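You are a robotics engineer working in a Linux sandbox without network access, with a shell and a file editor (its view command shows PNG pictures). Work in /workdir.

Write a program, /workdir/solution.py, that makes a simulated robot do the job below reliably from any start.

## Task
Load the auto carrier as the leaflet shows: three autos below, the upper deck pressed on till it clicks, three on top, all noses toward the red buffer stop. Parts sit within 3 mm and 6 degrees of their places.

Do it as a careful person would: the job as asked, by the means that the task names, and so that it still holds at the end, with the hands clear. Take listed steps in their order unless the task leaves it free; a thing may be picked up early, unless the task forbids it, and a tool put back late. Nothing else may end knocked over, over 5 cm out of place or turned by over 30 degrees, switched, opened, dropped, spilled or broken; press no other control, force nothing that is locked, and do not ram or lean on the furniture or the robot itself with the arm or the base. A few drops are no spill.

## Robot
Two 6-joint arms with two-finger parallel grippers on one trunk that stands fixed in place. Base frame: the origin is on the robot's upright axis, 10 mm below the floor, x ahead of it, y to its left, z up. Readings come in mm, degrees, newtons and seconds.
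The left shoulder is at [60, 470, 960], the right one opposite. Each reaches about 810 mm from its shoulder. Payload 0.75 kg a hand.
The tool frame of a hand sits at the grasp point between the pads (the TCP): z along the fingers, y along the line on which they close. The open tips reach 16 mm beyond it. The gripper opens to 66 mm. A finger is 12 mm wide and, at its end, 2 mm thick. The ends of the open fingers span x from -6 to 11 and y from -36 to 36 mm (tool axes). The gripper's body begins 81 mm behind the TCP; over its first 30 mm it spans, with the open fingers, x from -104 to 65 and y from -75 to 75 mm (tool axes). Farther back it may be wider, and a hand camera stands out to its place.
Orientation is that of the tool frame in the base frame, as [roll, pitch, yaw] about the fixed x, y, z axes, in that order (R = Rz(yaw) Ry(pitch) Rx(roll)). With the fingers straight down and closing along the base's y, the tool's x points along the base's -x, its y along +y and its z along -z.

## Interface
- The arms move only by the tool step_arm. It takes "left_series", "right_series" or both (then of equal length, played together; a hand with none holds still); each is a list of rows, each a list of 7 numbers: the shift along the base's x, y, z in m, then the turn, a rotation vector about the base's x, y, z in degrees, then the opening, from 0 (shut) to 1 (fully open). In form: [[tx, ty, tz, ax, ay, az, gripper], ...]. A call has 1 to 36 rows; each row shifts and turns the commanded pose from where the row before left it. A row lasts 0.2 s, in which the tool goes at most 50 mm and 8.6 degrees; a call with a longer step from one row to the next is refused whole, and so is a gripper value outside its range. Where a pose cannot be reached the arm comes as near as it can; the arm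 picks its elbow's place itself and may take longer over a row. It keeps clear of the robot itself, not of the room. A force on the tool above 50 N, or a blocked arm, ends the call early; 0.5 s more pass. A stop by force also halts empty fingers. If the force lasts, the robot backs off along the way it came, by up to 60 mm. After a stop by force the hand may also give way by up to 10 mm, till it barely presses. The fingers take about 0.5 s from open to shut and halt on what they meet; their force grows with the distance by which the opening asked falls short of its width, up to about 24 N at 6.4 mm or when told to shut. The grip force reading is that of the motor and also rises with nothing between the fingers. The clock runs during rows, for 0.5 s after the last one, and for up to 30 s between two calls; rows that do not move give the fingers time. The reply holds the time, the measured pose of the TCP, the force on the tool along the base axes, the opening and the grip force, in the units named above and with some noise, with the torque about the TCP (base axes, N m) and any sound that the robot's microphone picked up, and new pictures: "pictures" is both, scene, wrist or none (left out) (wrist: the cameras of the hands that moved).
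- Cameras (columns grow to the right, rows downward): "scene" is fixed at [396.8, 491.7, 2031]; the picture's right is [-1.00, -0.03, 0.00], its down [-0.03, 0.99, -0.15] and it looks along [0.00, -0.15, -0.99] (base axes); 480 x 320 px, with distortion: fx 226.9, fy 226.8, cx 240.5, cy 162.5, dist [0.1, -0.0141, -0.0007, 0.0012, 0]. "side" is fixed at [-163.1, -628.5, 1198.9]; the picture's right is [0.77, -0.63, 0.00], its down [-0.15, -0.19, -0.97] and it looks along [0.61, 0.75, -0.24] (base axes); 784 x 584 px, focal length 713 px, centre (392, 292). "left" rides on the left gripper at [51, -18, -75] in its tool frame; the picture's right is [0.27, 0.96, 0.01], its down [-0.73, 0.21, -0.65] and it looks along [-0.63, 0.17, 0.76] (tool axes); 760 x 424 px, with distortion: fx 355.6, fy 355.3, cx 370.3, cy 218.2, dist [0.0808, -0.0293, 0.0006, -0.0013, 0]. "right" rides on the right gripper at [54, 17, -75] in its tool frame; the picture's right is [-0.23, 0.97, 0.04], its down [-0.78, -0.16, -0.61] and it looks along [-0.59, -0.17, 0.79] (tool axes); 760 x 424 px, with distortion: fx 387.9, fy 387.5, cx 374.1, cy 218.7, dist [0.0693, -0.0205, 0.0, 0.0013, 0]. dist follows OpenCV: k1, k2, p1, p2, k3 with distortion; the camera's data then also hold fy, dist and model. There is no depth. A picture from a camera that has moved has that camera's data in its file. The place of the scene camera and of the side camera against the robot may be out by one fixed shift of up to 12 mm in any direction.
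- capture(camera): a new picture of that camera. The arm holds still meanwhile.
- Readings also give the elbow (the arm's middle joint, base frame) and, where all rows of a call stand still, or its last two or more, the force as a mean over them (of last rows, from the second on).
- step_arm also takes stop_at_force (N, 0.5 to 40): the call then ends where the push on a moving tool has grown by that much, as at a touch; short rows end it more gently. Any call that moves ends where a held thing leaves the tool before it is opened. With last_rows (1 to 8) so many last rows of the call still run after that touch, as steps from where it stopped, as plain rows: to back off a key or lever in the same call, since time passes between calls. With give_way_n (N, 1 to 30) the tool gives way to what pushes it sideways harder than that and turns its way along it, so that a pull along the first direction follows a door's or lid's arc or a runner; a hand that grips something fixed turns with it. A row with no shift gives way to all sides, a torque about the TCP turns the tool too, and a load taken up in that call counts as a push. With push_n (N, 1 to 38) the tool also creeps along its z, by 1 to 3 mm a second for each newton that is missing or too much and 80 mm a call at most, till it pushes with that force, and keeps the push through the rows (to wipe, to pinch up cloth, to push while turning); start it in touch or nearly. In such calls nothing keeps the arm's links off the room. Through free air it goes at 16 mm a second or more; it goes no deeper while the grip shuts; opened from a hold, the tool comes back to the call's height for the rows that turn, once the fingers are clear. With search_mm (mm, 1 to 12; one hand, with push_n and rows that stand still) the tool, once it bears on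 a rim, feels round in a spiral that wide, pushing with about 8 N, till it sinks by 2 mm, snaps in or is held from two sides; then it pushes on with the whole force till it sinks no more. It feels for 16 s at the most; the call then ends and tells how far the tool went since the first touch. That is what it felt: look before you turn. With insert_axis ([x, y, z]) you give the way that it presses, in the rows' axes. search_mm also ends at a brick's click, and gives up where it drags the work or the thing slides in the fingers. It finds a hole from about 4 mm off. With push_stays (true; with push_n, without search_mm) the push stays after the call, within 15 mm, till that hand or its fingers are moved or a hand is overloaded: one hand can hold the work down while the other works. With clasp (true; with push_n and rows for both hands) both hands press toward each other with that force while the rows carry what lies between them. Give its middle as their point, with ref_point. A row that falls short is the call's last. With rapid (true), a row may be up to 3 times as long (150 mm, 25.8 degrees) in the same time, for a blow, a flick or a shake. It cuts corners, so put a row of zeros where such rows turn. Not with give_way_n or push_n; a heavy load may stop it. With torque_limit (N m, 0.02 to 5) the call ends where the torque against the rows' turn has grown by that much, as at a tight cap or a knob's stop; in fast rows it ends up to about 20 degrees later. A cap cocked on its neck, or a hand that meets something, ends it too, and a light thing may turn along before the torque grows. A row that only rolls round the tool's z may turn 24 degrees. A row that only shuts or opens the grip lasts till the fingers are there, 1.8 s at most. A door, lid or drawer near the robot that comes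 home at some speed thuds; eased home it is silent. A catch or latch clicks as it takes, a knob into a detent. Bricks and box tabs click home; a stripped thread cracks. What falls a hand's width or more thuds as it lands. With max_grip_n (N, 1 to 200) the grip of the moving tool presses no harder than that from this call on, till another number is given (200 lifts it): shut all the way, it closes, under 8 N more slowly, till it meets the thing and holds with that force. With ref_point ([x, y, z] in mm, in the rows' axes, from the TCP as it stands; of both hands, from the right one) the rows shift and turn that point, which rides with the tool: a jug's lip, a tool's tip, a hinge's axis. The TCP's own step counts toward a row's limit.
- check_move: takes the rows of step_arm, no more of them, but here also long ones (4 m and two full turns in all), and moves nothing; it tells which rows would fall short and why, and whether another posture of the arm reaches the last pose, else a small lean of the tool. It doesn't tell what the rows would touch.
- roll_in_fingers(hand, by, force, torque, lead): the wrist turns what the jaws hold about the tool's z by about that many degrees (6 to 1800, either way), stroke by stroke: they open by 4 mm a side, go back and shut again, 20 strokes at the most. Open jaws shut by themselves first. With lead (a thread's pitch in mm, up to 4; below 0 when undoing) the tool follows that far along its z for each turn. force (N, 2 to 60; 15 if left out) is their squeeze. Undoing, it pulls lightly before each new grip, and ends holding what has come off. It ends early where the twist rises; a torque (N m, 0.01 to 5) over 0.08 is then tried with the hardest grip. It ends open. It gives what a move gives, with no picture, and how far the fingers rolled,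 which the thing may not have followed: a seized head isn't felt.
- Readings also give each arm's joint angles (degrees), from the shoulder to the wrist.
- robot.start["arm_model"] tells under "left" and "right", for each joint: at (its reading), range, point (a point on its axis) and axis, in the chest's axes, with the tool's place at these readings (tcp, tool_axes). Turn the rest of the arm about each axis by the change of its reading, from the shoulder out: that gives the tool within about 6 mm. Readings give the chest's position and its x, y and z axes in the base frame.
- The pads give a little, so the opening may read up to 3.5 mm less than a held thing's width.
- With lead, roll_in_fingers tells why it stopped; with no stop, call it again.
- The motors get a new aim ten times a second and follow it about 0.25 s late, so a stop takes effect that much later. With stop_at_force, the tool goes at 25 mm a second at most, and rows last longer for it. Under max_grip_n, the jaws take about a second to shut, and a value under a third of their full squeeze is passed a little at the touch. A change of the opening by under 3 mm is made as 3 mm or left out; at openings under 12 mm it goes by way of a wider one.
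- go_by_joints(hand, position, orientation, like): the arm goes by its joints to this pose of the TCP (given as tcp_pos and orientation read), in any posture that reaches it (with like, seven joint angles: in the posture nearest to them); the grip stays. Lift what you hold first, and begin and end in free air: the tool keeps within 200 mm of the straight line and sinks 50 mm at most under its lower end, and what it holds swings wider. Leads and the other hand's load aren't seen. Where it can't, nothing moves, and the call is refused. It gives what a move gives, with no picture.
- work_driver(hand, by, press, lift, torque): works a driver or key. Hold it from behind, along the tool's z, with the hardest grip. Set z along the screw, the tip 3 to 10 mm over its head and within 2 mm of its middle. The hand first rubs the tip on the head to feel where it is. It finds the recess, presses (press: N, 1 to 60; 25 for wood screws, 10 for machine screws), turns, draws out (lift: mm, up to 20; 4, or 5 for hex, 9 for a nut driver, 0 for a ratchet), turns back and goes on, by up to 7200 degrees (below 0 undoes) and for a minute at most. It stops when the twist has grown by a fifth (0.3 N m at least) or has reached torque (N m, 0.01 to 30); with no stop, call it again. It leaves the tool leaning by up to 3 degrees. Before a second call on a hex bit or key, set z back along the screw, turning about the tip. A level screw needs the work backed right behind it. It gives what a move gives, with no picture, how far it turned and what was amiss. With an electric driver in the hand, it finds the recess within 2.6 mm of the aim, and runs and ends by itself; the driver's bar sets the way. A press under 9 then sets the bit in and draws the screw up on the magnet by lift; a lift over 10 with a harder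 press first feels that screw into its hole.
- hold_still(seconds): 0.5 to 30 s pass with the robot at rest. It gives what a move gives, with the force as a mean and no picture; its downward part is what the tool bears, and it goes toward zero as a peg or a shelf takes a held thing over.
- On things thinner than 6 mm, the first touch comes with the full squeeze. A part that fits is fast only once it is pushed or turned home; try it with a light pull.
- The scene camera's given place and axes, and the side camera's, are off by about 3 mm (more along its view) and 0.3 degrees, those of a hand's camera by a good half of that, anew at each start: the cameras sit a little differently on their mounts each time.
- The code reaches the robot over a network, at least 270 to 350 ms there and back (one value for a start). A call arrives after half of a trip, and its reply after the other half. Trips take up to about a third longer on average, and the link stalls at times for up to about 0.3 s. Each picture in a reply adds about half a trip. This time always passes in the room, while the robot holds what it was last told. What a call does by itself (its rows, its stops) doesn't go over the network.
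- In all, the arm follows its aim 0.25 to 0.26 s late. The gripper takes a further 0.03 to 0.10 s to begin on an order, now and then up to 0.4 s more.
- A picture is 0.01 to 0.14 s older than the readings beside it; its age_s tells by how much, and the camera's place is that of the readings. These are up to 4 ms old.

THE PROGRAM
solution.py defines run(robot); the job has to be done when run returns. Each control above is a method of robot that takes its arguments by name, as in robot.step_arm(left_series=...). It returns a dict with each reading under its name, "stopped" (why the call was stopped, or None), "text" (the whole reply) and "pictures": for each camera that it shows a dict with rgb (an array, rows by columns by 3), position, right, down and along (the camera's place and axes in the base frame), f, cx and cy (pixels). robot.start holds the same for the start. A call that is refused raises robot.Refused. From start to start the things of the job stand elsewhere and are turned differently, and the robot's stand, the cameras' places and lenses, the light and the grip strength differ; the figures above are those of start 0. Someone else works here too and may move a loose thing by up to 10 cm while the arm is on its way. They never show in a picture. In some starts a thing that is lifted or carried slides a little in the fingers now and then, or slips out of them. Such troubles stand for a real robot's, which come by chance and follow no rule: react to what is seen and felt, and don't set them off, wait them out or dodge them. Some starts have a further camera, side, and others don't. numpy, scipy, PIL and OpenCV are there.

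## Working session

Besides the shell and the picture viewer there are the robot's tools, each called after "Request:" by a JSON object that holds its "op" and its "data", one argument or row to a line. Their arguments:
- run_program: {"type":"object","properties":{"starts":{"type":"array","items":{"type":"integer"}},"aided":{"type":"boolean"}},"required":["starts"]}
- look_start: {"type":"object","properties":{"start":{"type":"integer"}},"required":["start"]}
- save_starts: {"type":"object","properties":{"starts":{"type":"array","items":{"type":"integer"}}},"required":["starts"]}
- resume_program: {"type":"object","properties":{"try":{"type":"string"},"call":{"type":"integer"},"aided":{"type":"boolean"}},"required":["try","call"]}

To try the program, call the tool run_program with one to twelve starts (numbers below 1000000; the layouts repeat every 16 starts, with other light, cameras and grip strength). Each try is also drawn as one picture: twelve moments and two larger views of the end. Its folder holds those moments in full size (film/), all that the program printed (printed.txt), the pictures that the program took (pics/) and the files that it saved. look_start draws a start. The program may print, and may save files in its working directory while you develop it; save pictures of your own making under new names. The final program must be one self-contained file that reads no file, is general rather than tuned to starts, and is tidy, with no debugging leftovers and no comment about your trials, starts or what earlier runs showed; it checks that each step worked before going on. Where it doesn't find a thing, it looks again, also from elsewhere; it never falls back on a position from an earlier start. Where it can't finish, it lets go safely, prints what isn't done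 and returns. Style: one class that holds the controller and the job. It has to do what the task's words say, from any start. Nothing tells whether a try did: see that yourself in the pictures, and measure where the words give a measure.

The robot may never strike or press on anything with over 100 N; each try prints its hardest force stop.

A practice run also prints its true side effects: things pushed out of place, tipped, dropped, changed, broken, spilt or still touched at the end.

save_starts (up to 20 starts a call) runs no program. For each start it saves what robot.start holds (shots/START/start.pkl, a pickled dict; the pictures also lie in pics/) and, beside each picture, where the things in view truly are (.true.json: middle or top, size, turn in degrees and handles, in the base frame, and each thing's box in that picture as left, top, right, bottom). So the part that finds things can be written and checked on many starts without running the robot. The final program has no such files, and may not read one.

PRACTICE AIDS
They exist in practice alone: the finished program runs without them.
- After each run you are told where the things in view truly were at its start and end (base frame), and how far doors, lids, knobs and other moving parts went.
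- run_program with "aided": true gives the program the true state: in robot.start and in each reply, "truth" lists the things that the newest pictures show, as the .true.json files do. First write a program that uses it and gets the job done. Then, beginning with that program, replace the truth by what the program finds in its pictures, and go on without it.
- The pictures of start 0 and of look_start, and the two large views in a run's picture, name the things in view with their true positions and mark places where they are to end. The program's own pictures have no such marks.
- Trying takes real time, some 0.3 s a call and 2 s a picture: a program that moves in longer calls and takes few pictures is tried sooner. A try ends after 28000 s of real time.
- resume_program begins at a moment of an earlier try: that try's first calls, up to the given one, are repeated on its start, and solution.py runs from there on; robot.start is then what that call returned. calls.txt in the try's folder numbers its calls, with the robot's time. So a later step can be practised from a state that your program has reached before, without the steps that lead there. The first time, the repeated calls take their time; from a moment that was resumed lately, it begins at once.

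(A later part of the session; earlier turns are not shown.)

```bash
cd /workdir; sed -n 1,470p dev/job.py
```

```text
from arms import *
# ---- BEGIN
# --------------------------------------------------------------- the job

GRIP_FORCE = 18
HOVER = 3.5
# By kind of part and the side that it lies on: where the fingertips go (y, z), the width between
# them, and the roll at which the part is put down. A fallen part tips on from that roll by itself.
GRASPS = {("auto", 0): (0, 2.5, 21.8, 0), ("auto", 90): (0, 9.6, 13.0, 37), ("auto", 180): (0, 6.8, 21.8, 124),
          ("deck", 0): (0, 15, 34.2, 0), ("deck", 90): (9, 21.5, 9.4, 28)}
NUDGED = (3, 3, 0.7, 0.4, 0.4, 1.5)
PARKED = {"left": hand_pose((290, 300, 1100), -20), "right": hand_pose((290, -320, 1040), 20)}
LEAFLET_VIEWS = [hand_pose((x, y, 1100), yaw, lean) for x, y, yaw, lean in (
    (290, 400, 50, -15), (270, 470, 35, -20), (280, 400, 75, -15), (240, 460, 60, -20),
    (280, 530, 10, -18), (330, 430, 25, -15), (300, 340, 55, -20))]
CLUTTER = shape([("white", [(x, y - back, z) for x, y in ends
                            for back, z in ((0, 0), (0, 60), (28, 128), (240, 128), (240, 0))])
                 for ends in (((-200, -60), (200, -60)), ((-230, 10), (-100, -75)))])


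class AutoLoader:
    """Drives both arms, keeps track of the parts and loads the carrier."""

    def __init__(self, robot):
        self.robot = robot
        self.left, self.right = self.arms = [new_arm(hand, robot.start) for hand in ("left", "right")]
        self.left.other, self.right.other = self.right, self.left
        self.scale = 1.0
        self.table = 800.0
        self.things = {}
        self.stays = []
        self.last_seen = {}
        self.loaded = {}
        self.clicked = False
        self.upset = False
        self.fixtures = {}
        self.page = None
        self.ground = None
        self.take_readings(robot.start)

    # ------------------------------------------------------------ moving

    def take_readings(self, reply):
        for arm in self.arms:
            arm.joints = backward(arm, read_pose(reply, arm.hand), np.array(reply[arm.hand + "_joint angles"])[JOINTS])
            arm.width = reply[arm.hand + "_gripper_width"]
        self.clicked |= any(sound in str(reply.get("heard")) for sound in ("snap", "click"))
        for line in reply["text"].splitlines():  #DEV
            if not line.startswith(("left", "right", "chest", "time_s", "stopped")): note("text", line[:200])  #DEV

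    def tool(self, arm):
        return forward(arm, arm.joints + arm.offsets)[0]

    def send(self, arm, steps, **options):
        """Run these shifts and turns of the command, up to a stop."""
        rows = []
        for step in steps:
            parts = 1 + int(max(norm(step[:3]) / 48, norm(step[3:]) / 8.5))
            rows += [[*(step[:3] / parts / 1000).tolist(), *(step[3:] / parts).tolist(),
                      float(arm.opening / OPEN)]] * parts
        for first in range(0, len(rows), 36):
            reply = self.robot.step_arm(**{arm.hand + "_series": rows[first:first + 36]}, **options)
            self.take_readings(reply)
            if reply["stopped"]:
                note("stopped", reply["stopped"])  #DEV
                arm.command = command_for(arm, arm.joints, 0)
                doubt_play(arm)
                break
        if arm.held:
            self.put(arm.held, self.tool(arm) @ arm.hold)
            if arm.width < 4:
                name, arm.held = arm.held, None
                self.forget(name)
                self.last_seen[name][2, 3] = self.rest_height(name) + 35
                raise RuntimeError(f"the {title(name)} has slipped out of the fingers")
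        return reply

    def drive(self, arm, *goals, pace=35, free=True, **options):
        """Take the tool through these true poses, leading each joint by its sag and dead band."""
        way = [arm.joints + arm.offsets]
        for goal in goals:
            joints = posture(arm, goal)
            if joints is None:
                raise RuntimeError(f"the {arm.hand} arm does not reach {goal[:3, 3].round()}")
            way += between(arm, way[-1], joints, pace)
        steps = []
        for a, b in zip(way, way[1:]):
            command = command_for(arm, b - arm.offsets, np.clip((b - a) / 0.1, -1, 1))
            steps.append(gap(arm.command, command))
            arm.command = command
        reply = self.send(arm, steps + [np.zeros(6)], **options)
        if free and not reply["stopped"]:
            went = way[-1] - way[-2] if len(steps) > 3 else arm.joints + arm.offsets - way[0]
            learn_play(arm, went, np.abs(way[-1] - way[0])[1:5].max())
        note("drive", arm.hand, len(steps), goals[-1][:3, 3], "err", gap(goals[-1], self.tool(arm)))  #DEV
        return reply

    def settle(self, arm, goal, tolerance):
        """Bring the tool to within a tolerance (along and about its axes) of a goal close by."""
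        shortfall = np.zeros(3)
        for attempt in range(8):
            self.drive(arm, goal, pace=12)
            miss = twist(inv(goal) @ self.tool(arm))
            if np.all(np.abs(miss) < np.multiply(tolerance, 1 + attempt / 6)):
                return
            shortfall += miss[:3]
            if norm(shortfall) > 12:
                self.relax(arm)
                doubt_play(arm)
                raise RuntimeError(f"something holds the {arm.hand} hand back")

    def relax(self, arm):
        """Stop pressing on whatever the tool touches."""
        command = command_for(arm, arm.joints, 0)
        step, arm.command = gap(arm.command, command), command
        self.send(arm, [step / 2] * 2)

    def set_opening(self, arm, opening):
        arm.opening = opening
        self.send(arm, [np.zeros(6)] * (3 if opening else 6), max_grip_n=GRIP_FORCE)

    def bulk(self, name):
        return bulk(name, round(self.scale, 2))

    def room(self, body, T, spared, margin=0):
        """How far a body at pose T is from the fixtures and, less a margin, from all parts but one."""
        gaps = [distance(body, T, *fixture) for fixture in self.fixtures.values()]
        gaps += [distance(body, T, self.bulk(name), thing.pose) - margin
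                 for name, thing in self.things.items() if name != spared]
        return min(gaps, default=np.inf)

    def apart(self, arm, hand, T):
        """How far an arm's hand at pose T is from the other hand."""
        return distance(hand, T, bulk("hand", OPEN), self.tool(arm.other))

    def passable(self, arm, route):
        """Whether the hand and its load keep clear of everything on the way through these poses."""
        postures = [posture(arm, T) for T in route]
        if any(joints is None for joints in postures):
            return False
        hand = bulk("hand", round(max(arm.width, arm.opening)))
        for first, last in zip(postures, postures[1:]):
            for joints in between(arm, first, last, 25):
                T = forward(arm, joints)[0]
                if (self.room(hand, T, arm.held, 15) < 0
                        or arm.held and self.room(self.bulk(arm.held), T @ arm.hold, arm.held, 15) < 0
                        or self.apart(arm, hand, T) < 12):
                    return False
        return True

    def travel(self, arm, goal):
        """Go up, across and down to a goal, by the lowest free way."""
        arm.parked = False
        here = self.tool(arm)
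        for height in (50, 70, 90, 115, 150, 200, 250, 300):
            first, last = (raised(arm, T, self.table + height) for T in (here, goal))
            hub = (330, arm.points[1, 1] / 4, max(first[2, 3], last[2, 3]))
            for stops in ([], [(first[:3, 3], last)], [(last[:3, 3], first)], [(hub, first), (hub, last)]):
                route = [first, *(raised(arm, shift(*place) @ scaled(T, 0), 0) for place, T in stops), last]
                if self.passable(arm, route):
                    if self.drive(arm, *route, goal)["stopped"]:
                        raise RuntimeError(f"the {arm.hand} arm was stopped on its way")
                    return
        raise RuntimeError(f"the {arm.hand} hand has no free way")

    def park(self, arm):
        if not arm.parked and not arm.held:
            self.travel(arm, PARKED[arm.hand])
            arm.parked = True

    # ------------------------------------------------------------ seeing

    def snap(self, arm):
        """A new picture from a hand camera, with the fingers masked out."""
        picture = self.robot.capture(camera=arm.hand)["pictures"][arm.hand]
        arm.joints = backward(arm, camera_pose(picture) @ inv(arm.mount), arm.joints)
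        view = develop(picture)
        if arm.width > OPEN - 2 and len(arm.mount_errors) < 7:
            learn_mount(arm, view)
        view.arm, view.joints = arm, arm.joints
        view.pose, tool, _ = true_camera(arm, arm.joints)
        view.clear &= 1 - outline(view, fingers(arm.width), inv(view.pose) @ tool, 4)
        view.clear[:8] = 0
        view.fits = []  #DEV
        shot(view)  #DEV
        return view

    def in_view(self, view, T):
        """A pose in the base frame as one in the camera's frame and in the parts' nominal size."""
        return scaled(inv(view.pose) @ T, 1 / self.scale)

    def in_base(self, view, T):
        return view.pose @ scaled(T, self.scale)

    def rest_height(self, name):
        return self.table + (35.0 if name == "carrier" else 5.5) * self.scale

    def riders(self, name, T):
        """The poses of the parts that are loaded on one at pose T."""
        return {rider: T @ seat for rider, (base, seat) in self.loaded.items() if base == name}

    def unhidden(self, view, name, T):
        """The pixels in which neither the fingers nor the other parts hide a part at pose T."""
        clear = view.clear.copy()
        own = outline(view, BODIES[name], self.in_view(view, T))
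        poses = {other: thing.pose for other, thing in self.things.items() if other != name}
        for other, U in (poses | self.riders(name, T)).items():
            U = self.in_view(view, U)
            if U[2, 3] < 20:
                continue
            cover = outline(view, BODIES[other], U, 3)
            rows, columns = (a[::1 + len(a) // 100] for a in np.nonzero(own & cover))
            if len(rows):
                mine = cast(BODIES[name], *rays_through(view, self.in_view(view, T), columns, rows))[0]
                theirs = cast(BODIES[other], *rays_through(view, U, columns, rows))[0]
                both = np.isfinite(mine + theirs)
                if 2 * (theirs < mine)[both].sum() > both.sum():
                    clear &= 1 - cover
        return clear

    def match(self, view, name, guess, doubt, clear, slack):
        """Fit a part to the picture from a guess that may be some slack (mm) off, and rate the fit."""
        guess = self.in_view(view, guess)
        reach = int(np.clip(slack * view.K[0, 0] / norm(guess[:3, 3]), 5, 26))
        found = fit(view, BODIES[name], guess, doubt, clear, (reach, reach // 2 + 2, 4, 3))
        found.paint = agreement(view, BODIES[name], found.pose, clear)
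        found.shown = showing(view, BODIES[name], found.pose)
        found.score = found.share * found.paint * min(found.count / 50, 1)
        found.merit = found.score * found.count ** 0.5
        return found

    def search(self, view, name, radius, side):
        """Fits of a part, lying on this side, at its likeliest poses around the place where it was last seen."""
        last = self.things[name].pose if name in self.things else self.last_seen[name]
        heights = [last[2, 3]] + [self.rest_height(name)] * bool(abs(last[2, 3] - self.rest_height(name)) > 10)
        guesses = [guess for z in heights for guess in likely_poses(
            view, BODIES[name], np.append(last[:2, 3], z), radius, self.scale, 3 if side else 4, side)]

        def fitted(guess):
            if name in AUTOS:
                return self.match(view, name, guess, (6, 6, 12, 6, 6, 8), view.clear, 6)
            return self.match(view, name, guess, (12, 12, 15, 5, 5, 5), self.unhidden(view, name, guess), 10)

        if name in AUTOS:
            fits = [fitted(guess @ turn(z=flip)) for guess in guesses for flip in (0, 180)]
        else:
            fits = [fitted(shift(*nearer * (view.pose - guess)[:3, 3]) @ facing(guess, last))
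                    for guess in guesses for nearer in (-0.06, 0, 0.06)]
            fits.sort(key=lambda found: -found.merit)
            fits += [fitted(self.in_base(view, found.pose @ shift(bay))) for found in fits[:1] for bay in BAYS]
        lowest = self.rest_height(name) - (80 if self.ground is None else 22)
        return [found for found in fits if found.shown > 0.55 and self.in_base(view, found.pose)[2, 3] > lowest]

    def sight(self, view, name, radius=0):
        """A part's pose by this picture, or None. With a radius, it is also sought that far from where it was.

        A fit at the expected pose is believed more readily than one elsewhere.
        """
        thing, fits = self.things.get(name), []
        if thing and showing(view, BODIES[name], self.in_view(view, thing.pose)) > (0.4 if name in AUTOS else 0.15):
            if self.ground is None:
                doubt, slack = (12, 12, 12, 4, 4, 4), 10
            else:
                doubt, slack = ((3, 3, 2, 4, 4, 4) if name in AUTOS else (2, 2, 1, 0.7, 0.7, 1.5)), 4
            mix_ups = [turn(z=180)] if name in AUTOS else [shift(bay * self.scale) for bay in BAYS if bay]
            guesses = [thing.pose] + [thing.pose @ mix_up for mix_up in mix_ups if radius]
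            fits = [self.match(view, name, T, doubt, self.unhidden(view, name, T), slack) for T in guesses]
            if self.ground is not None and norm(gap(thing.pose, self.in_base(view, fits[0].pose))) < 9:
                fits[0].score += 0.07
            fits[0].merit *= 1.15
        elif thing and self.ground is not None:
            return None
        if radius and not (fits and fits[0].score > 0.48):
            for side in (0, 90, 180) if self.upset and name != "carrier" else (0,):
                fits += self.search(view, name, radius, side)
        found = max(fits, key=lambda found: found.merit, default=None)
        self.fits = fits  #DEV
        if found: note("  see", name, len(fits), "%.2f %.2f %d" % (found.share, found.paint, found.count), gap(thing.pose, self.in_base(view, found.pose)) if thing else twist(self.in_base(view, found.pose))[:3].round(), side_of(self.in_base(view, found.pose)) or "")  #DEV
        if found: view.fits.append((name, found.pose))  #DEV
        if found is None or found.score < 0.25:
            return None
        self.enter(view, name, found)
        return self.in_base(view, found.pose)

    def forget(self, name):
        self.last_seen[name] = self.things.pop(name).pose.copy()

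    def put(self, name, T, doubt=(100,) * 6):
        """Note that a part has come to a new pose, give or take a doubt along and about the base's axes."""
        grounded = self.ground is None or name == "carrier"
        level = grounded or abs(T[2, 3] - self.rest_height(name)) < 9 and tilt(T) < 4
        self.things[name] = Record(name=name, pose=T, anchor=T, doubt=np.array(doubt), sightings=[],
                                   grounded=grounded, level=level)
        for rider, U in self.riders(name, T).items():
            self.put(rider, U, NUDGED)

    def enter(self, view, name, found):
        """Add a fit to the sightings of a part. If it does not agree with them, the part has moved."""
        wobble = inv(axes(found.pose)) @ lever(found.pose[:3, 3]) * np.repeat([0.3, 0.2], 3)
        spread = (12 if name == "carrier" else 3) * inv(found.info + 1e-3 * np.eye(6)) + wobble @ wobble.T
        sighting = Record(arm=view.arm, joints=view.joints, eye=view.pose[:3, 3], pose=found.pose,
                          weight=np.linalg.cholesky(inv(spread)).T, misfit=0.0)
        T = self.in_base(view, found.pose)
        leap = 60 if self.ground is None else 20 if name == "carrier" else 8
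        if name not in self.things or np.abs(gap(self.things[name].pose, T)).max() > leap:
            self.put(name, T)
        thing = self.things[name]
        if not thing.sightings:
            self.stays.append(thing)
        thing.sightings.append(sighting)
        self.adjust()
        view.pose = true_camera(view.arm, view.joints)[0]
        if sighting.misfit > 12: note("  misfit", name, sighting.misfit)  #DEV
        if sighting.misfit > 40 and len(thing.sightings) > 1 and found.shown > 0.5 * (name not in AUTOS):
            thing.sightings.pop()
            self.put(name, T)
            self.enter(view, name, found)

    def adjust(self):
        """Refine the arms' errors, the parts' size, the table's height and all poses from all sightings."""
        size = 14 + 6 * len(self.stays)
        for sweep in range(8):
            H, g = np.zeros((size, size)), np.zeros(size)

            def add(index, J, residual, trust=1.0):
                H[np.ix_(index, index)] += trust * J.T @ J
                g[index] -= trust * J.T @ residual

            add([12, 13], np.diag([1 / 0.06, 1 / 20]), [(self.scale - 1) / 0.06, (self.table - 800) / 20])
            for k, arm in enumerate(self.arms):
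                at_work = forward(arm, np.array([35, 35, 70, 0, 75, 0]))[1][:3] / 8
                J = np.vstack([np.eye(6) / 3, at_work])
                add(6 * k + np.arange(6), J, J @ arm.offsets)
            for k, stay in enumerate(self.stays):
                own = 14 + 6 * k + np.arange(6)
                add(own, np.diag(1 / stay.doubt), gap(stay.anchor, stay.pose) / stay.doubt)
                if stay.level:
                    slant = np.degrees([-stay.pose[1, 2], stay.pose[0, 2]]) / 0.7
                    add(own[3:5], np.eye(2) / 0.7, slant, 1 / (1 + slant @ slant / 4))
                if stay.grounded:
                    above = (stay.pose[2, 3] - self.rest_height(stay.name)) / 2
                    add([own[2], 13], np.array([[0.5, -0.5]]), [above], 1 / (1 + above ** 2 / 4))
                for seen in stay.sightings:
                    camera, tool, J = true_camera(seen.arm, seen.joints)
                    T = camera @ scaled(seen.pose, self.scale)
                    ray = T[:3, 3] - camera[:3, 3]
                    weight = seen.weight @ axes(T).T
                    J = np.c_[lever(T[:3, 3] - tool[:3, 3]) @ J, np.r_[ray / self.scale, 0, 0, 0], -np.eye(6)]
                    residual = weight @ gap(stay.pose, T)
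                    seen.misfit = residual @ residual if sweep else seen.misfit
                    add(np.r_[6 * (seen.arm is self.right) + np.arange(6), 12, own], weight @ J, residual,
                        1 / (1 + seen.misfit / 12))
            step = np.linalg.solve(H, g)
            self.left.offsets += step[:6]
            self.right.offsets += step[6:12]
            self.scale += step[12]
            self.table += step[13]
            for stay, change in zip(self.stays, step[14:].reshape(-1, 6)):
                stay.pose = moved(stay.pose, change)
            if sweep and np.abs(step).max() < 0.1:
                break
        self.sd = np.sqrt(np.diag(inv(H)))  #DEV

    def spots(self, *names):
        """Points all over these parts."""
        return np.vstack([apply(self.things[name].pose, self.bulk(name).spots) for name in names])

    def vantage(self, arm, points, choices):
        """A picture of these points from the best of some (cost, pose) choices, where the hand hides few of them."""
        self.park(arm.other)
        lens, eye, hand = arm.lens, inv(arm.true_mount), bulk("hand", OPEN)
        clear = lens.clear & (1 - outline(lens, fingers(arm.width if arm.held else OPEN), eye))
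        if arm.held:
            clear &= 1 - outline(lens, self.bulk(arm.held), eye @ arm.hold)
        clear = cv2.erode(clear, np.ones((21, 21)), borderValue=0)
        rated = []
        for cost, T in choices:
            within = raised(arm, T, 0)
            hidden = 1 - sample(clear, project(lens, apply(eye @ inv(within), points))[None]).mean()
            rated.append((cost + 15 * hidden + norm(gap(T, within)) / 60, within))
        for _, goal in sorted(rated, key=lambda choice: choice[0]):
            if posture(arm, goal, 3) is not None and self.room(hand, goal, arm.held) > 22:
                self.open_wide(arm)
                self.travel(arm, goal)
                return self.snap(arm)
        raise RuntimeError(f"the {arm.hand} camera cannot be brought over {points.mean(0).round()}")

    def look(self, arm, points, away, taken):
        """A picture of these points from this far away, from a side unlike those of the pictures taken."""
        here, eye, choices = self.tool(arm), arm.mount[:3, 3], []
        aims = [(19, -2.5 * eye[1], 0), (12, -4.5 * eye[1], 0)] if arm.held else [(9, 0, 0), (20, 0, 0)]
        for yaw, lean, roll, ray in product(range(0, 360, 15), (5, 25), (0, -15, 15), TIP + aims - eye):
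            T = turn(z=yaw) @ turn(x=roll) @ hand_pose((0, 0, 0), 0, lean)
            T = shift(*points.mean(0) - apply(T, eye + away * ray / norm(ray))) @ T
            alike = sum(np.exp(-(norm(gap(view.pose, T @ arm.mount)[3:]) / 60) ** 2) for view in taken)
            choices.append((norm(gap(here, T)[3:]) / 150 + 3 * alike + abs(roll) / 30, T))
        taken.append(self.vantage(arm, points, choices))
        return taken[-1]

    def open_wide(self, arm):
        """Lift the fingers clear of the parts, and have them open on their next move."""
        T = self.tool(arm)
        if arm.held:
            return
        if arm.opening < OPEN and self.room(bulk("hand", OPEN), T, None) < 10:
            self.drive(arm, raised(arm, T, tips(T)[2] + 30))
        arm.opening = OPEN

    def locate(self, name):
        """A part's pose. If it is not known, look for it where it was, and then all over the table."""
        views, last = [], self.last_seen[name]
        for x, y in [last[:2, 3]] * 3 + [(440, -250), (440, 0), (440, 250)]:
            if name not in self.things:
                self.last_seen[name] = shift(x, y, last[2, 3]) @ scaled(last, 0)
                arm = self.left if y > 40 or self.left.held else self.right
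                area = [apply(self.last_seen[name], self.bulk(name).spots[::8]), around((x, y, last[2, 3]), 70)]
                self.sight(self.look(arm, np.vstack(area), 270, views), name, 220)
        if name not in self.things:
            self.last_seen[name] = last
            raise RuntimeError(f"the {title(name)} is not to be seen")
        return self.things[name].pose

    # --------------------------------------------------------- surveying

    def read_leaflet(self):
        """The autos in the leaflet's order: below and then on top, each from the rear to the buffer stop."""
        arm, costs = self.left, np.zeros((6, 6))
        orders = np.array(list(permutations(range(6))))
        self.drive(arm, raised(arm, self.tool(arm), 1100))
        for goal in LEAFLET_VIEWS:
            self.drive(arm, goal)
            view = self.snap(arm)
            H = find_page(view)
            if H is None:
                continue
            self.page = Record(joints=view.joints, pose=page_pose(view, H)[0])
            for bay, cost in drawn_autos(view, H):
                costs[bay] += cost
            totals = costs[range(6), orders].sum(1)
            best, second = np.argsort(totals)[:2]
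            note("leaflet", orders[best], totals[best], totals[second])  #DEV
            if totals[second] - totals[best] > 18:
                self.fence_leaflet()
                return [list(AUTOS)[k] for k in orders[best]]
        raise RuntimeError("the leaflet cannot be read")

    def fence_leaflet(self):
        """Keep the hands out of a margin around the leaflet, which stands on the table like a tent."""
        camera = true_camera(self.left, self.page.joints)[0]
        foot = apply(camera @ self.page.pose, (PAGE[0] / 2, PAGE[1], 0))
        size = np.clip((self.table - camera[2, 3]) / (foot[2] - camera[2, 3]), 0.95, 1.05)
        page = camera @ scaled(self.page.pose, size)
        ridge = apply(page, (size * PAGE[0] / 2, 0, 0))
        depth, height = size * PAGE[1] * np.sin(np.radians([PAGE_LEAN, 90 - PAGE_LEAN]))
        profile = [(-18, 15), (18, 15), (55, -height), (-depth - 25, -height)]
        tent = [(side * (size * PAGE[0] / 2 + 15), y, z) for side in (1, -1) for y, z in profile]
        self.fixtures["leaflet"] = shape([("white", tent)]), pose(ridge, (0, 0, heading(page)))

    def survey(self, arm, names, centre):
        """Find these parts, and look at them from enough sides to learn the arm's errors."""
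        views = []
        for count in range(10):
            known = [name for name in names if name in self.things]
            middle = self.spots(*known).mean(0) if known else np.append(centre, self.rest_height(names[0]))
            if known == names:
                view = self.look(arm, self.spots(*names), 290, views)
            else:
                view = self.look(arm, around(middle, 100), 350, views)
            for name in names:
                self.last_seen[name] = shift(*middle[:2], self.rest_height(name))
```

```bash
cd /workdir; sed -n 470,941p dev/job.py
```

```text
                self.last_seen[name] = shift(*middle[:2], self.rest_height(name))
                self.sight(view, name, 260)
            self.fence_leaflet()
            self.upset |= count > 4
            note("survey", arm.offsets, np.median(arm.mount_errors, 0)[:3], self.scale, self.table)  #DEV
            if count >= 3 and all(name in self.things and len(self.things[name].sightings) > (len(names) == 1) + 1
                                  for name in names):
                return views
        missing = [title(name) for name in names if name not in self.things]
        if missing:
            raise RuntimeError("not to be seen: " + ", ".join(missing))
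        return views

    def buffer_redness(self, views, T):
        """How red the pictures are where the buffer stop would be with the carrier at pose T."""
        beam = np.array([(131.3, y, 1.4) for y in range(-12, 13, 2)])
        values = []
        for view in views:
            pixels = project(view, apply(self.in_view(view, T), beam))[None]
            values += list(tone(sample(view.smooth, pixels))[sample(view.clear, pixels) > 0, 0])
        note("redness", len(values), np.mean(values or [0.0]))  #DEV
        return np.mean(values + [0.65] * 3)

    def survey_table(self):
        """Find all parts, then fit them afresh in all pictures with what has been learnt of the arms."""
        views = self.survey(self.left, ["carrier"], (460, 250)) + self.survey(self.right, ["deck", *AUTOS], (450, -110))
        for view in views:
            view.pose = true_camera(view.arm, view.joints)[0]
        carrier = self.things["carrier"]
        carrier.pose = max((carrier.pose, carrier.pose @ turn(z=180)), key=lambda T: self.buffer_redness(views, T))
        self.put("carrier", carrier.pose)
        for view, name in product(views, self.things):
            wanted = name == "carrier" or view.arm is self.left
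            if wanted and showing(view, BODIES[name], self.in_view(view, self.things[name].pose)) > 0.6:
                self.sight(view, name)
        self.stays = [stay for stay in self.stays if stay is not carrier]
        self.adjust()
        self.fence_leaflet()
        self.ground = ConvexHull(self.spots(*self.things)[:, :2]).equations
        self.fixtures["clutter"] = CLUTTER, facing(self.things["deck"].pose, turn(z=90))

    # ---------------------------------------------------------- planning

    def side(self, name):
        """The side on which a part lies, or lay when it was taken up."""
        return next((arm.job.side for arm in self.arms if arm.held == name), side_of(self.things[name].pose))

    def grips(self, name, side=0, offsets=None, leans=range(-25, 36, 5)):
        """Ways to hold a part, as jobs that lead nowhere yet. A grip is the tool's pose in the part's frame."""
        kind, pitch, lifts = ("auto", 8, (0, 3)) if name in AUTOS else (name, 18, (0,))
        if (kind, abs(side)) not in GRASPS:
            return []
        y, z, width, edge = GRASPS[kind, abs(side)]
        middle = scaled(pose((0, y * np.sign(side), z), (-side, 0, 0)), self.scale)
        if side:
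            offsets, leans, lifts = [0], range(-20, 21, 5), (0,)
        jobs = []
        for flip, lean, offset, margin, lift in product(
                (180, 0), leans, offsets or pitch * np.arange(-2, 3), (13, 7), lifts):
            cost = ((lean - 10) / 20) ** 2 + (offset / pitch) ** 2 * (not offsets)
            jobs.append(Record(cost=cost + 0.3 * (flip == 0) + 2 * (margin < 10) + 2 * lift, side=side, lift=lift,
                               grip=middle @ hand_pose((offset, 0, 0), flip, lean), edge=edge * np.sign(side),
                               width=width * self.scale, opening=round(width * self.scale) + margin, poses=[]))
        return jobs

    def rolled(self, name, job, T, roll):
        """The part's pose and the grip on it, if the hand is rolled about the part's length at pose T.

        Where the part is taken, the hand alone is rolled, and its fingers keep clear of the ground.
        Later the part rolls with it.
        """
        if job.poses:
            return shift(z=abs(np.radians(roll)) * job.width / 2) @ T @ turn(x=roll), job.grip
        up = turn(x=job.side)[2, :3]
        pivot = shift(*tips(job.grip) + (4 if name in AUTOS else 7) * up)
        grip = pivot @ turn(x=roll) @ inv(pivot) @ job.grip
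        for up in (up, T[2, :3]):
            ground = self.scale * (BODIES[name].spots @ up).min()
            lowest = (apply(grip, bulk("hand", job.opening).spots) @ up).min()
            grip = shift(*up * max(ground + 2 + job.lift - lowest, 0)) @ grip
        return T, grip

    def stance(self, arm, name, job, T, limit):
        """A job continued to the part's pose T with the best roll about its length, or None."""
        rolls = np.array([0] if job.side and job.poses else [0, 2, -2, 4, -4, 8, -8, 12, -12, 16, -16, 20, -20])
        wrist = apply(job.grip, (0, 0, -WRIST))
        wrists = apply(T, Rotation.from_euler("x", rolls[:, None], degrees=True).apply(wrist))
        reach = norm(wrists + (0, 0, 30) - arm.points[1])
        costs = job.cost + (rolls / (3 if job.poses or job.side else 5)) ** 2 + (np.maximum(reach - 520, 0) / 45) ** 2
        hand, best = bulk("hand", job.opening), None
        for cost, roll in sorted(zip(costs[reach < REACH - 4], rolls[reach < REACH - 4])):
            if cost >= limit:
                break
            U, grip = self.rolled(name, job, T, roll)
            if posture(arm, U @ grip, 3) is None or arm.other.held and self.apart(arm, hand, U @ grip) < 20:
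                continue
            cost += max(3 - self.room(hand, U @ grip, name), 0) ** 2
            if cost < limit:
                limit, best = cost, amended(job, cost=cost, grip=grip, poses=job.poses + [U])
                best.roll = getattr(job, "roll", ()) + (int(roll),)  #DEV
        return best

    def plan(self, arm, name, jobs, poses, limit=60, span=0):
        """These jobs, each continued to one of these poses: the best one, and then those within a span of it."""
        plans = []
        for job, T in product(sorted(jobs, key=lambda job: job.cost), poses):
            if job.cost < limit and (job := self.stance(arm, name, job, T, limit)):
                plans.append(job)
                limit = min(limit, job.cost + span)
        return sorted((job for job in plans if job.cost <= limit), key=lambda job: job.cost)

    def takes(self, arm, name, grips=None):
        """The ways in which an arm can take a part where it is, or the one in which it holds it."""
        source = self.things[name].pose
        if arm.held:
            return [amended(arm.job, cost=0, grip=inv(arm.hold), poses=[source])]
        return self.plan(arm, name, grips or self.grips(name, self.side(name)), [source], span=8)

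    def free_spots(self, arm, name):
        """Poses for a part on the ground between the arms, each with its cost: the even and central ones first."""
        middle = np.array([400, -10, self.table + 3])
        view = self.look(arm, around(middle, 90), 330, [])
        for other in self.things.keys() & AUTOS.keys() - self.loaded.keys() - {arm.held}:
            self.sight(view, other, 130 * (other == name))
        grid, pixels = plan_view(view, middle, 200, 2)
        tones = cv2.GaussianBlur(tone(sample(view.smooth, pixels)) * STRESS, (0, 0), 1.5)
        rough = norm(cv2.morphologyEx(tones, cv2.MORPH_GRADIENT, np.ones((3, 3))))
        rough[sample(view.clear, pixels) == 0] = 0.3
        rough[(grid[..., :2] @ self.ground[:, :2].T + self.ground[:, 2]).max(-1) > 20] = 9
        self.rough = rough  #DEV
        spots = []
        for yaw in range(0, 180, 30):
            footprint = np.zeros((41, 41), np.uint8)
            cv2.fillConvexPoly(footprint, np.int32(cv2.boxPoints(((20, 20), (34, 22), yaw)).round()), 1)
            costs = 25 * cv2.dilate(rough, footprint)[::6, ::6] + (norm(grid[::6, ::6] - middle) / 150) ** 2
            spots += [(cost, *place[:2], yaw) for cost, place in zip(costs.flat, grid[::6, ::6].reshape(-1, 3))]
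        spots, chosen = np.array(sorted(spots)), []
        while len(spots) and spots[0, 0] < 30 and len(chosen) < 160:
            cost, x, y, yaw = spots[0]
            spot = pose((x, y, middle[2]), (0, 0, yaw))
            free = self.room(self.bulk(name), spot, name) > 16
            chosen += [(cost, spot), (cost, spot @ turn(z=180))] * bool(free)
            spots = spots[norm(spots[:, 1:] - spots[0, 1:]) > 28 * free]
        return chosen

    def plan_relay(self, arm, name, target):
        """How an arm can put a part on a spot where it rights itself, or from which the left arm can load it."""
        spots = self.free_spots(arm, name)
        takes, gives = self.takes(arm, name), self.plan(self.left, name, self.grips(name), [target], span=5)
        best, limit = [], 80
        for count, (cost, spot) in enumerate(spots):
            if not (takes and gives) or cost > limit or best and count > 30:
                break
            if takes[0].side:
                spot = spot @ scaled(lying(BODIES[name], takes[0].edge), self.scale)
            elif onward := self.plan(self.left, name, gives, [spot], gives[0].cost + 4):
                cost += 2 * onward[0].cost
            else:
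                continue
            for job in self.plan(arm, name, takes, [spot], limit - cost):
                best, limit = [job], job.cost + cost
                note("  relay", count, spot[:2, 3], heading(spot), cost, job.cost)  #DEV
        return best

    def plan_handover(self):
        """How the right arm can take the deck by one end and hold it out to the left one."""
        source = self.things["deck"].pose
        end = -np.sign(source[1, 0])
        grips = [job for job in self.grips("deck", 0, [70 * end], range(-35, 36, 5)) if -end * job.grip[0, 2] > 0.3]
        takes = self.takes(self.right, "deck", grips)
        for height in (45, 60, 80):
            spots = [pose((x, y, self.table + height), (0, 0, -90 * end)) for x in (400, 440) for y in (0, 30)]
            spots = [spot for spot in spots if self.room(self.bulk("deck"), spot, "deck") > 18]
            if jobs := self.plan(self.right, "deck", takes, spots):
                return jobs
        return []

    # ---------------------------------------------------------- handling

    def pick(self, arm, name, job):
        """Take hold of a part as planned, looking at it again on the way down."""
        note("pick", arm.hand, name, job.cost, "side", job.side, "roll", job.roll, tips(job.grip), "lean", np.degrees(np.arcsin(job.grip[2, 0])), job.opening)  #DEV

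        def above(T, height):
            return shift(z=height) @ T @ job.grip

        def look_again(T, radius, slack):
            if self.sight(self.snap(arm), name, radius) is None:
                self.forget(name)
            elif np.abs(gap(T, self.things[name].pose)).max() < slack:
                return self.things[name].pose
            raise RuntimeError(f"the {title(name)} is not where it was")

        self.park(arm.other)
        self.open_wide(arm)
        self.travel(arm, above(job.poses[0], 45))
        T = look_again(job.poses[0], 150, 20)
        arm.opening = job.opening
        self.drive(arm, above(T, 22), pace=12)
        T = look_again(T, 70, 8)
        self.drive(arm, above(T, 6), pace=12)
        self.settle(arm, above(T, 0), (2, 1.2, 1.3, 1.5, 2, 1.5))
        arm.hold = inv(self.tool(arm)) @ T
        arm.hold[1, 3] -= apply(arm.hold, tips(job.grip))[1]
        self.set_opening(arm, 0)
        note("gripped", arm.width, job.width, tips(inv(arm.hold)))  #DEV
        if not -6 < arm.width - job.width < 1 + 3 * bool(job.side):
            self.set_opening(arm, min(max(arm.width + 8, job.opening), OPEN))
            raise RuntimeError(f"the fingers missed the {title(name)}")
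        arm.held, arm.job = name, job
        self.loaded.pop(name, None)
        if arm.other.held:
            self.let_go(arm.other)
            self.park(arm.other)

    def check_hold(self, view):
        """Measure how the part sits in the fingers."""
        arm = view.arm
        T = true_camera(arm, view.joints)[1] @ arm.hold
        fits = [self.match(view, arm.held, T, (3, 1, 2, 3, 5, 2), view.clear, 3)]
        if fits[0].score < 0.35:
            fits += [self.match(view, arm.held, T @ pose((x, 0, z), (0, pitch, 0)), (5, 1, 3, 3, 8, 2), view.clear, 5)
                     for x, z, pitch in product((-8, 0, 8), (0, -3), (-12, 0, 12))]
        found = max(fits, key=lambda found: found.merit)
        view.fits.append((arm.held, found.pose))  #DEV
        change = inv(T) @ self.in_base(view, found.pose)
        note("  hold", len(fits), "%.2f %.2f %d" % (found.share, found.paint, found.count), twist(change))  #DEV
        if found.score > 0.2:
            arm.hold = arm.hold @ change
            self.put(arm.held, T @ change)

    def let_go(self, arm):
        """Release the held part where it is, and draw the fingers clear of it."""
        self.relax(arm)
        arm.held = None
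        self.set_opening(arm, arm.job.width + 9)
        T = self.tool(arm)
        way = (0, 0, 1) - T[2, 1] * T[:3, 1]
        self.drive(arm, raised(arm, shift(*32 * way / max(way[2], 0.3)) @ T, 0), pace=10)

    def lower(self, arm):
        """Lower the held part till it is felt to rest, and release it."""
        top = self.tool(arm)
        height = apply(top @ arm.hold, self.scale * BODIES[arm.held].spots)[:, 2].min() - self.table
        for depth in np.arange(height + 3, 6, -6)[::-1]:
            self.drive(arm, shift(z=-depth) @ top, pace=4, free=False)
            if gap(top, self.tool(arm))[2] > 2.2 - depth:
                break
        self.let_go(arm)

    def set_down(self, arm, spot):
        """Put the held part on the table or the board."""
        name = arm.held
        self.travel(arm, shift(z=29) @ spot @ inv(arm.hold))
        self.check_hold(self.snap(arm))
        self.drive(arm, shift(z=10) @ spot @ inv(arm.hold), pace=12)
        self.lower(arm)
        if arm.job.side:
            self.forget(name)

    def hold_out(self, arm, spot):
        """Bring the held part to a pose in the air."""
        self.travel(arm, spot @ inv(arm.hold))
        self.check_hold(self.snap(arm))
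        self.drive(arm, spot @ inv(arm.hold), pace=12)

    def follow(self, view, name):
        """A part's pose by a picture that may show too little of it for a fit. Its paints must then be in place."""
        T = self.sight(view, name)
        if T is None:
            T = self.things[name].pose
            if agreement(view, BODIES[name], self.in_view(view, T), self.unhidden(view, name, T)) < 0.25:
                self.forget(name)
                raise RuntimeError(f"the {name} is not where it was")
        return T

    def inspect(self, name, taken):
        """A close picture of a part that has been touched, in which it is found again."""
        view = self.look(self.left, self.spots(name), 165 if name in AUTOS else 220, taken)
        if self.sight(view, name, 130) is None:
            self.forget(name)
            raise RuntimeError(f"the {title(name)} is not where it was put")
        return view

    def place(self, arm, base, hover):
        """Release the held part at a pose just above its seat, which is given in the frame of its base."""
        name = arm.held

        def above(B, height):
            return shift(z=height) @ B @ hover @ inv(arm.hold)

        def miss(B):
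            ends = np.array([(side * (17 if name in AUTOS else 108) * self.scale, 0, 0) for side in (1, -1)])
            off = apply(inv(B @ hover) @ self.tool(arm) @ arm.hold, ends) - ends
            note("  miss", off.ravel())  #DEV
            return np.abs(off[:, :2]).max(0)

        B = self.things[base].pose
        if name in AUTOS:
            self.travel(arm, raised(arm, above(B, 27), 0))
            view = self.snap(arm)
        else:
            view = self.vantage(arm, self.spots(base), [(z / 50 + abs(y) / 80, above(B, z) @ shift(x, y)) for x, y, z in
                                                        product((0, -30), (-90, -65, 65, 90), (37, 60, 90))])
        self.check_hold(view)
        B = self.follow(view, base)
        self.drive(arm, above(B, 25), above(B, 10), pace=12)
        for attempt in range(8):
            self.settle(arm, above(B, 4), (1, 0.6, 1.5, 1, 1, 0.6))
            view = self.snap(arm)
            self.check_hold(view)
            B = self.follow(view, base) if name in AUTOS else B
            tolerance = np.multiply((1.6 if name in AUTOS else 1.2, 1), 1 + attempt / 8)
            if np.all(miss(B) < tolerance) or attempt == 7:
                self.drive(arm, above(B, -0.5), pace=4, free=False)
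                if np.all(miss(B) < tolerance) or self.clicked and name == "deck":
                    break
        self.let_go(arm)
        self.put(base, self.things[base].pose, NUDGED)

    def press_deck(self):
        """Push on the middle of the deck with shut fingers, harder and harder, till it clicks."""
        arm, deck = self.left, self.things["deck"].pose
        ways = [Record(cost=(lean / 3) ** 2, grip=hand_pose((0, 0, DECK_FLOOR * self.scale), flip, lean),
                       side=0, lift=0, opening=0, poses=[]) for flip in (0, 180) for lean in range(-15, 16, 5)]
        for way in self.plan(arm, "deck", ways, [deck])[:1]:
            self.travel(arm, raised(arm, shift(z=45) @ deck @ way.grip, 0))
            touch = self.follow(self.snap(arm), "deck") @ way.grip
            arm.opening = 0
            self.drive(arm, shift(z=20) @ touch, pace=8)
            self.settle(arm, shift(z=7) @ touch, (3, 2, 3, 3, 3, 3))
            for force in (8, 16, 23, 30, 35, 38):
                self.send(arm, [np.zeros(6)] * 10, push_n=force)
                note("push", force, gap(touch, self.tool(arm)))  #DEV
                if self.clicked:
                    break
            arm.command = arm.command @ shift(z=7 + force)
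            doubt_play(arm)
            self.drive(arm, shift(z=30) @ touch, pace=8)

    # ------------------------------------------------------------- steps

    def stray(self, name, base, seat):
        """By how many tolerances a part is off its seat; at least two while it has not been seen there."""
        thing, target = self.things[name], self.things[base].pose @ seat
        if name in (self.left.held, self.right.held):
            return np.inf
        if name in AUTOS:
            body, tolerance = shift(z=6), (2.3, 1.8, 7, 6.5, 5.5, 4)
        else:
            body, tolerance, target = shift(z=DECK_FLOOR), (4.5, 4, 8, 5, 2.5, 2), facing(target, thing.pose)
        T, target = thing.pose @ body, target @ body
        off = twist(inv(target) @ (slid(T, thing.sightings[-1].eye, target[2, 3]) if thing.sightings else T))
        off[2] = T[2, 3] - target[2, 3]
        if norm(off[:3]) < 30 and thing.sightings: note("seated?", name, off)  #DEV
        return max(np.abs(off / tolerance).max(), 0 if thing.sightings else 2)

    def seated(self, name, base, seat):
        """Whether a part is in its seat. While that is in doubt, pictures from other sides decide."""
        views = []
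        while 1 < (stray := self.stray(name, base, seat)) < 4 and len(views) < 3:
            view = self.inspect(name, views)
            if name in AUTOS:
                self.follow(view, base)
        return stray <= 1

    def advance(self, name, base, seat):
        """Take a part one stage nearer to its seat. The left arm loads; the right one brings things to it."""
        left, right = self.arms
        B = self.things[base].pose
        target = B @ seat @ shift(z=HOVER)
        takes = {arm.hand: self.takes(arm, name) for arm in self.arms}
        helper = min(self.arms, key=lambda arm: (not arm.held, takes[arm.hand][0].cost if takes[arm.hand] else np.inf))
        relayed = name in AUTOS or self.side(name)
        direct, detour = [], []
        if not self.side(name) and right.held not in AUTOS:
            direct = self.plan(left, name, takes["left"], [target] if name in AUTOS else [target, target @ turn(z=180)])
        if not direct or direct[0].cost > 6 and not (left.held or right.held):
            if not relayed:
                helper, detour = right, [] if left.held else self.plan_handover()
            elif not direct or helper is right:
                detour = self.plan_relay(helper, name, target)
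        if not direct + detour:
            raise RuntimeError(f"there is no way to take the {title(name)}")
        arm, job = (helper, detour[0]) if detour else (left, direct[0])
        if not arm.held:
            self.pick(arm, name, job)
        if not detour:
            self.place(arm, base, inv(B) @ job.poses[1])
        elif relayed:
            self.set_down(arm, job.poses[1])
        else:
            self.hold_out(arm, job.poses[1])

    def persist(self, step, tries, failure):
        """Repeat a step till it reports that its aim is reached, whatever setbacks come between."""
        for _ in range(tries):
            keep(self)  #DEV
            try:
                if step():
                    return
            except (RuntimeError, ValueError) as setback:
                note("SETBACK", setback if isinstance(setback, RuntimeError) else traceback.format_exc())  #DEV
                print(f"Setback: {setback}.")
                self.upset = True
        raise TimeoutError(failure)

    def load(self, name, base, seat):
        """Bring a part into its seat, from wherever it is."""
        def step():
            self.locate(base)
            self.locate(name)
            return name == "deck" and self.clicked or self.seated(name, base, seat) or self.advance(name, base, seat)

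        self.persist(step, 14, f"the {title(name)} could not be put in its place")
        self.loaded[name] = base, seat

    def load_level(self, names, base, floor):
        """Load three autos, and see that all three are still in their bays."""
        for _ in range(4):
            for name, bay in zip(names, BAYS):
                self.load(name, base, scaled(shift(bay, 0, floor), self.scale))
            if all(self.things[name].sightings for name in names):
                return

    def fit_deck(self):
        """Set the deck into its sockets and press it home. From then on the carrier goes where the deck goes."""
        def step():
            self.load("deck", "carrier", np.eye(4))
            del self.loaded["deck"]
            self.press_deck()
            self.put("deck", self.things["deck"].pose, NUDGED if self.clicked else (5,) * 6)
            self.inspect("deck", [])
            if not self.clicked:
                self.advance("deck", "carrier", np.eye(4))
            return self.clicked

        self.clicked = False
        self.persist(step, 5, "the deck does not click into place")
        self.loaded["carrier"] = "deck", np.eye(4)
        self.put("deck", facing(self.things["deck"].pose, self.things["carrier"].pose), (2, 2, 2, 1, 1, 1))

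    def work(self):
        steps = ["the autos below", "the upper deck", "the autos on top"]
        try:
            order = self.read_leaflet()
            self.survey_table()
            self.load_level(order[:3], "carrier", 0)
            steps.pop(0)
            self.fit_deck()
            steps.pop(0)
            self.load_level(order[3:], "deck", DECK_FLOOR)
            print("The carrier is loaded.")
        except (RuntimeError, ValueError, TimeoutError, self.robot.Refused) as failure:
            note(traceback.format_exc())  #DEV
            print(f"Stopped, as {failure}. Not done: {', '.join(steps)}.")
        for arm in self.arms:
            self.withdraw(arm)

    def withdraw(self, arm):
        """Put down whatever the hand still holds, and take it clear."""
        try:
            if arm.held:
                self.lower(arm)
            self.open_wide(arm)
            self.park(arm)
        except (RuntimeError, self.robot.Refused) as failure:
            print(f"The {arm.hand} hand is not parked, as {failure}.")


def run(robot):
    AutoLoader(robot).work()
```

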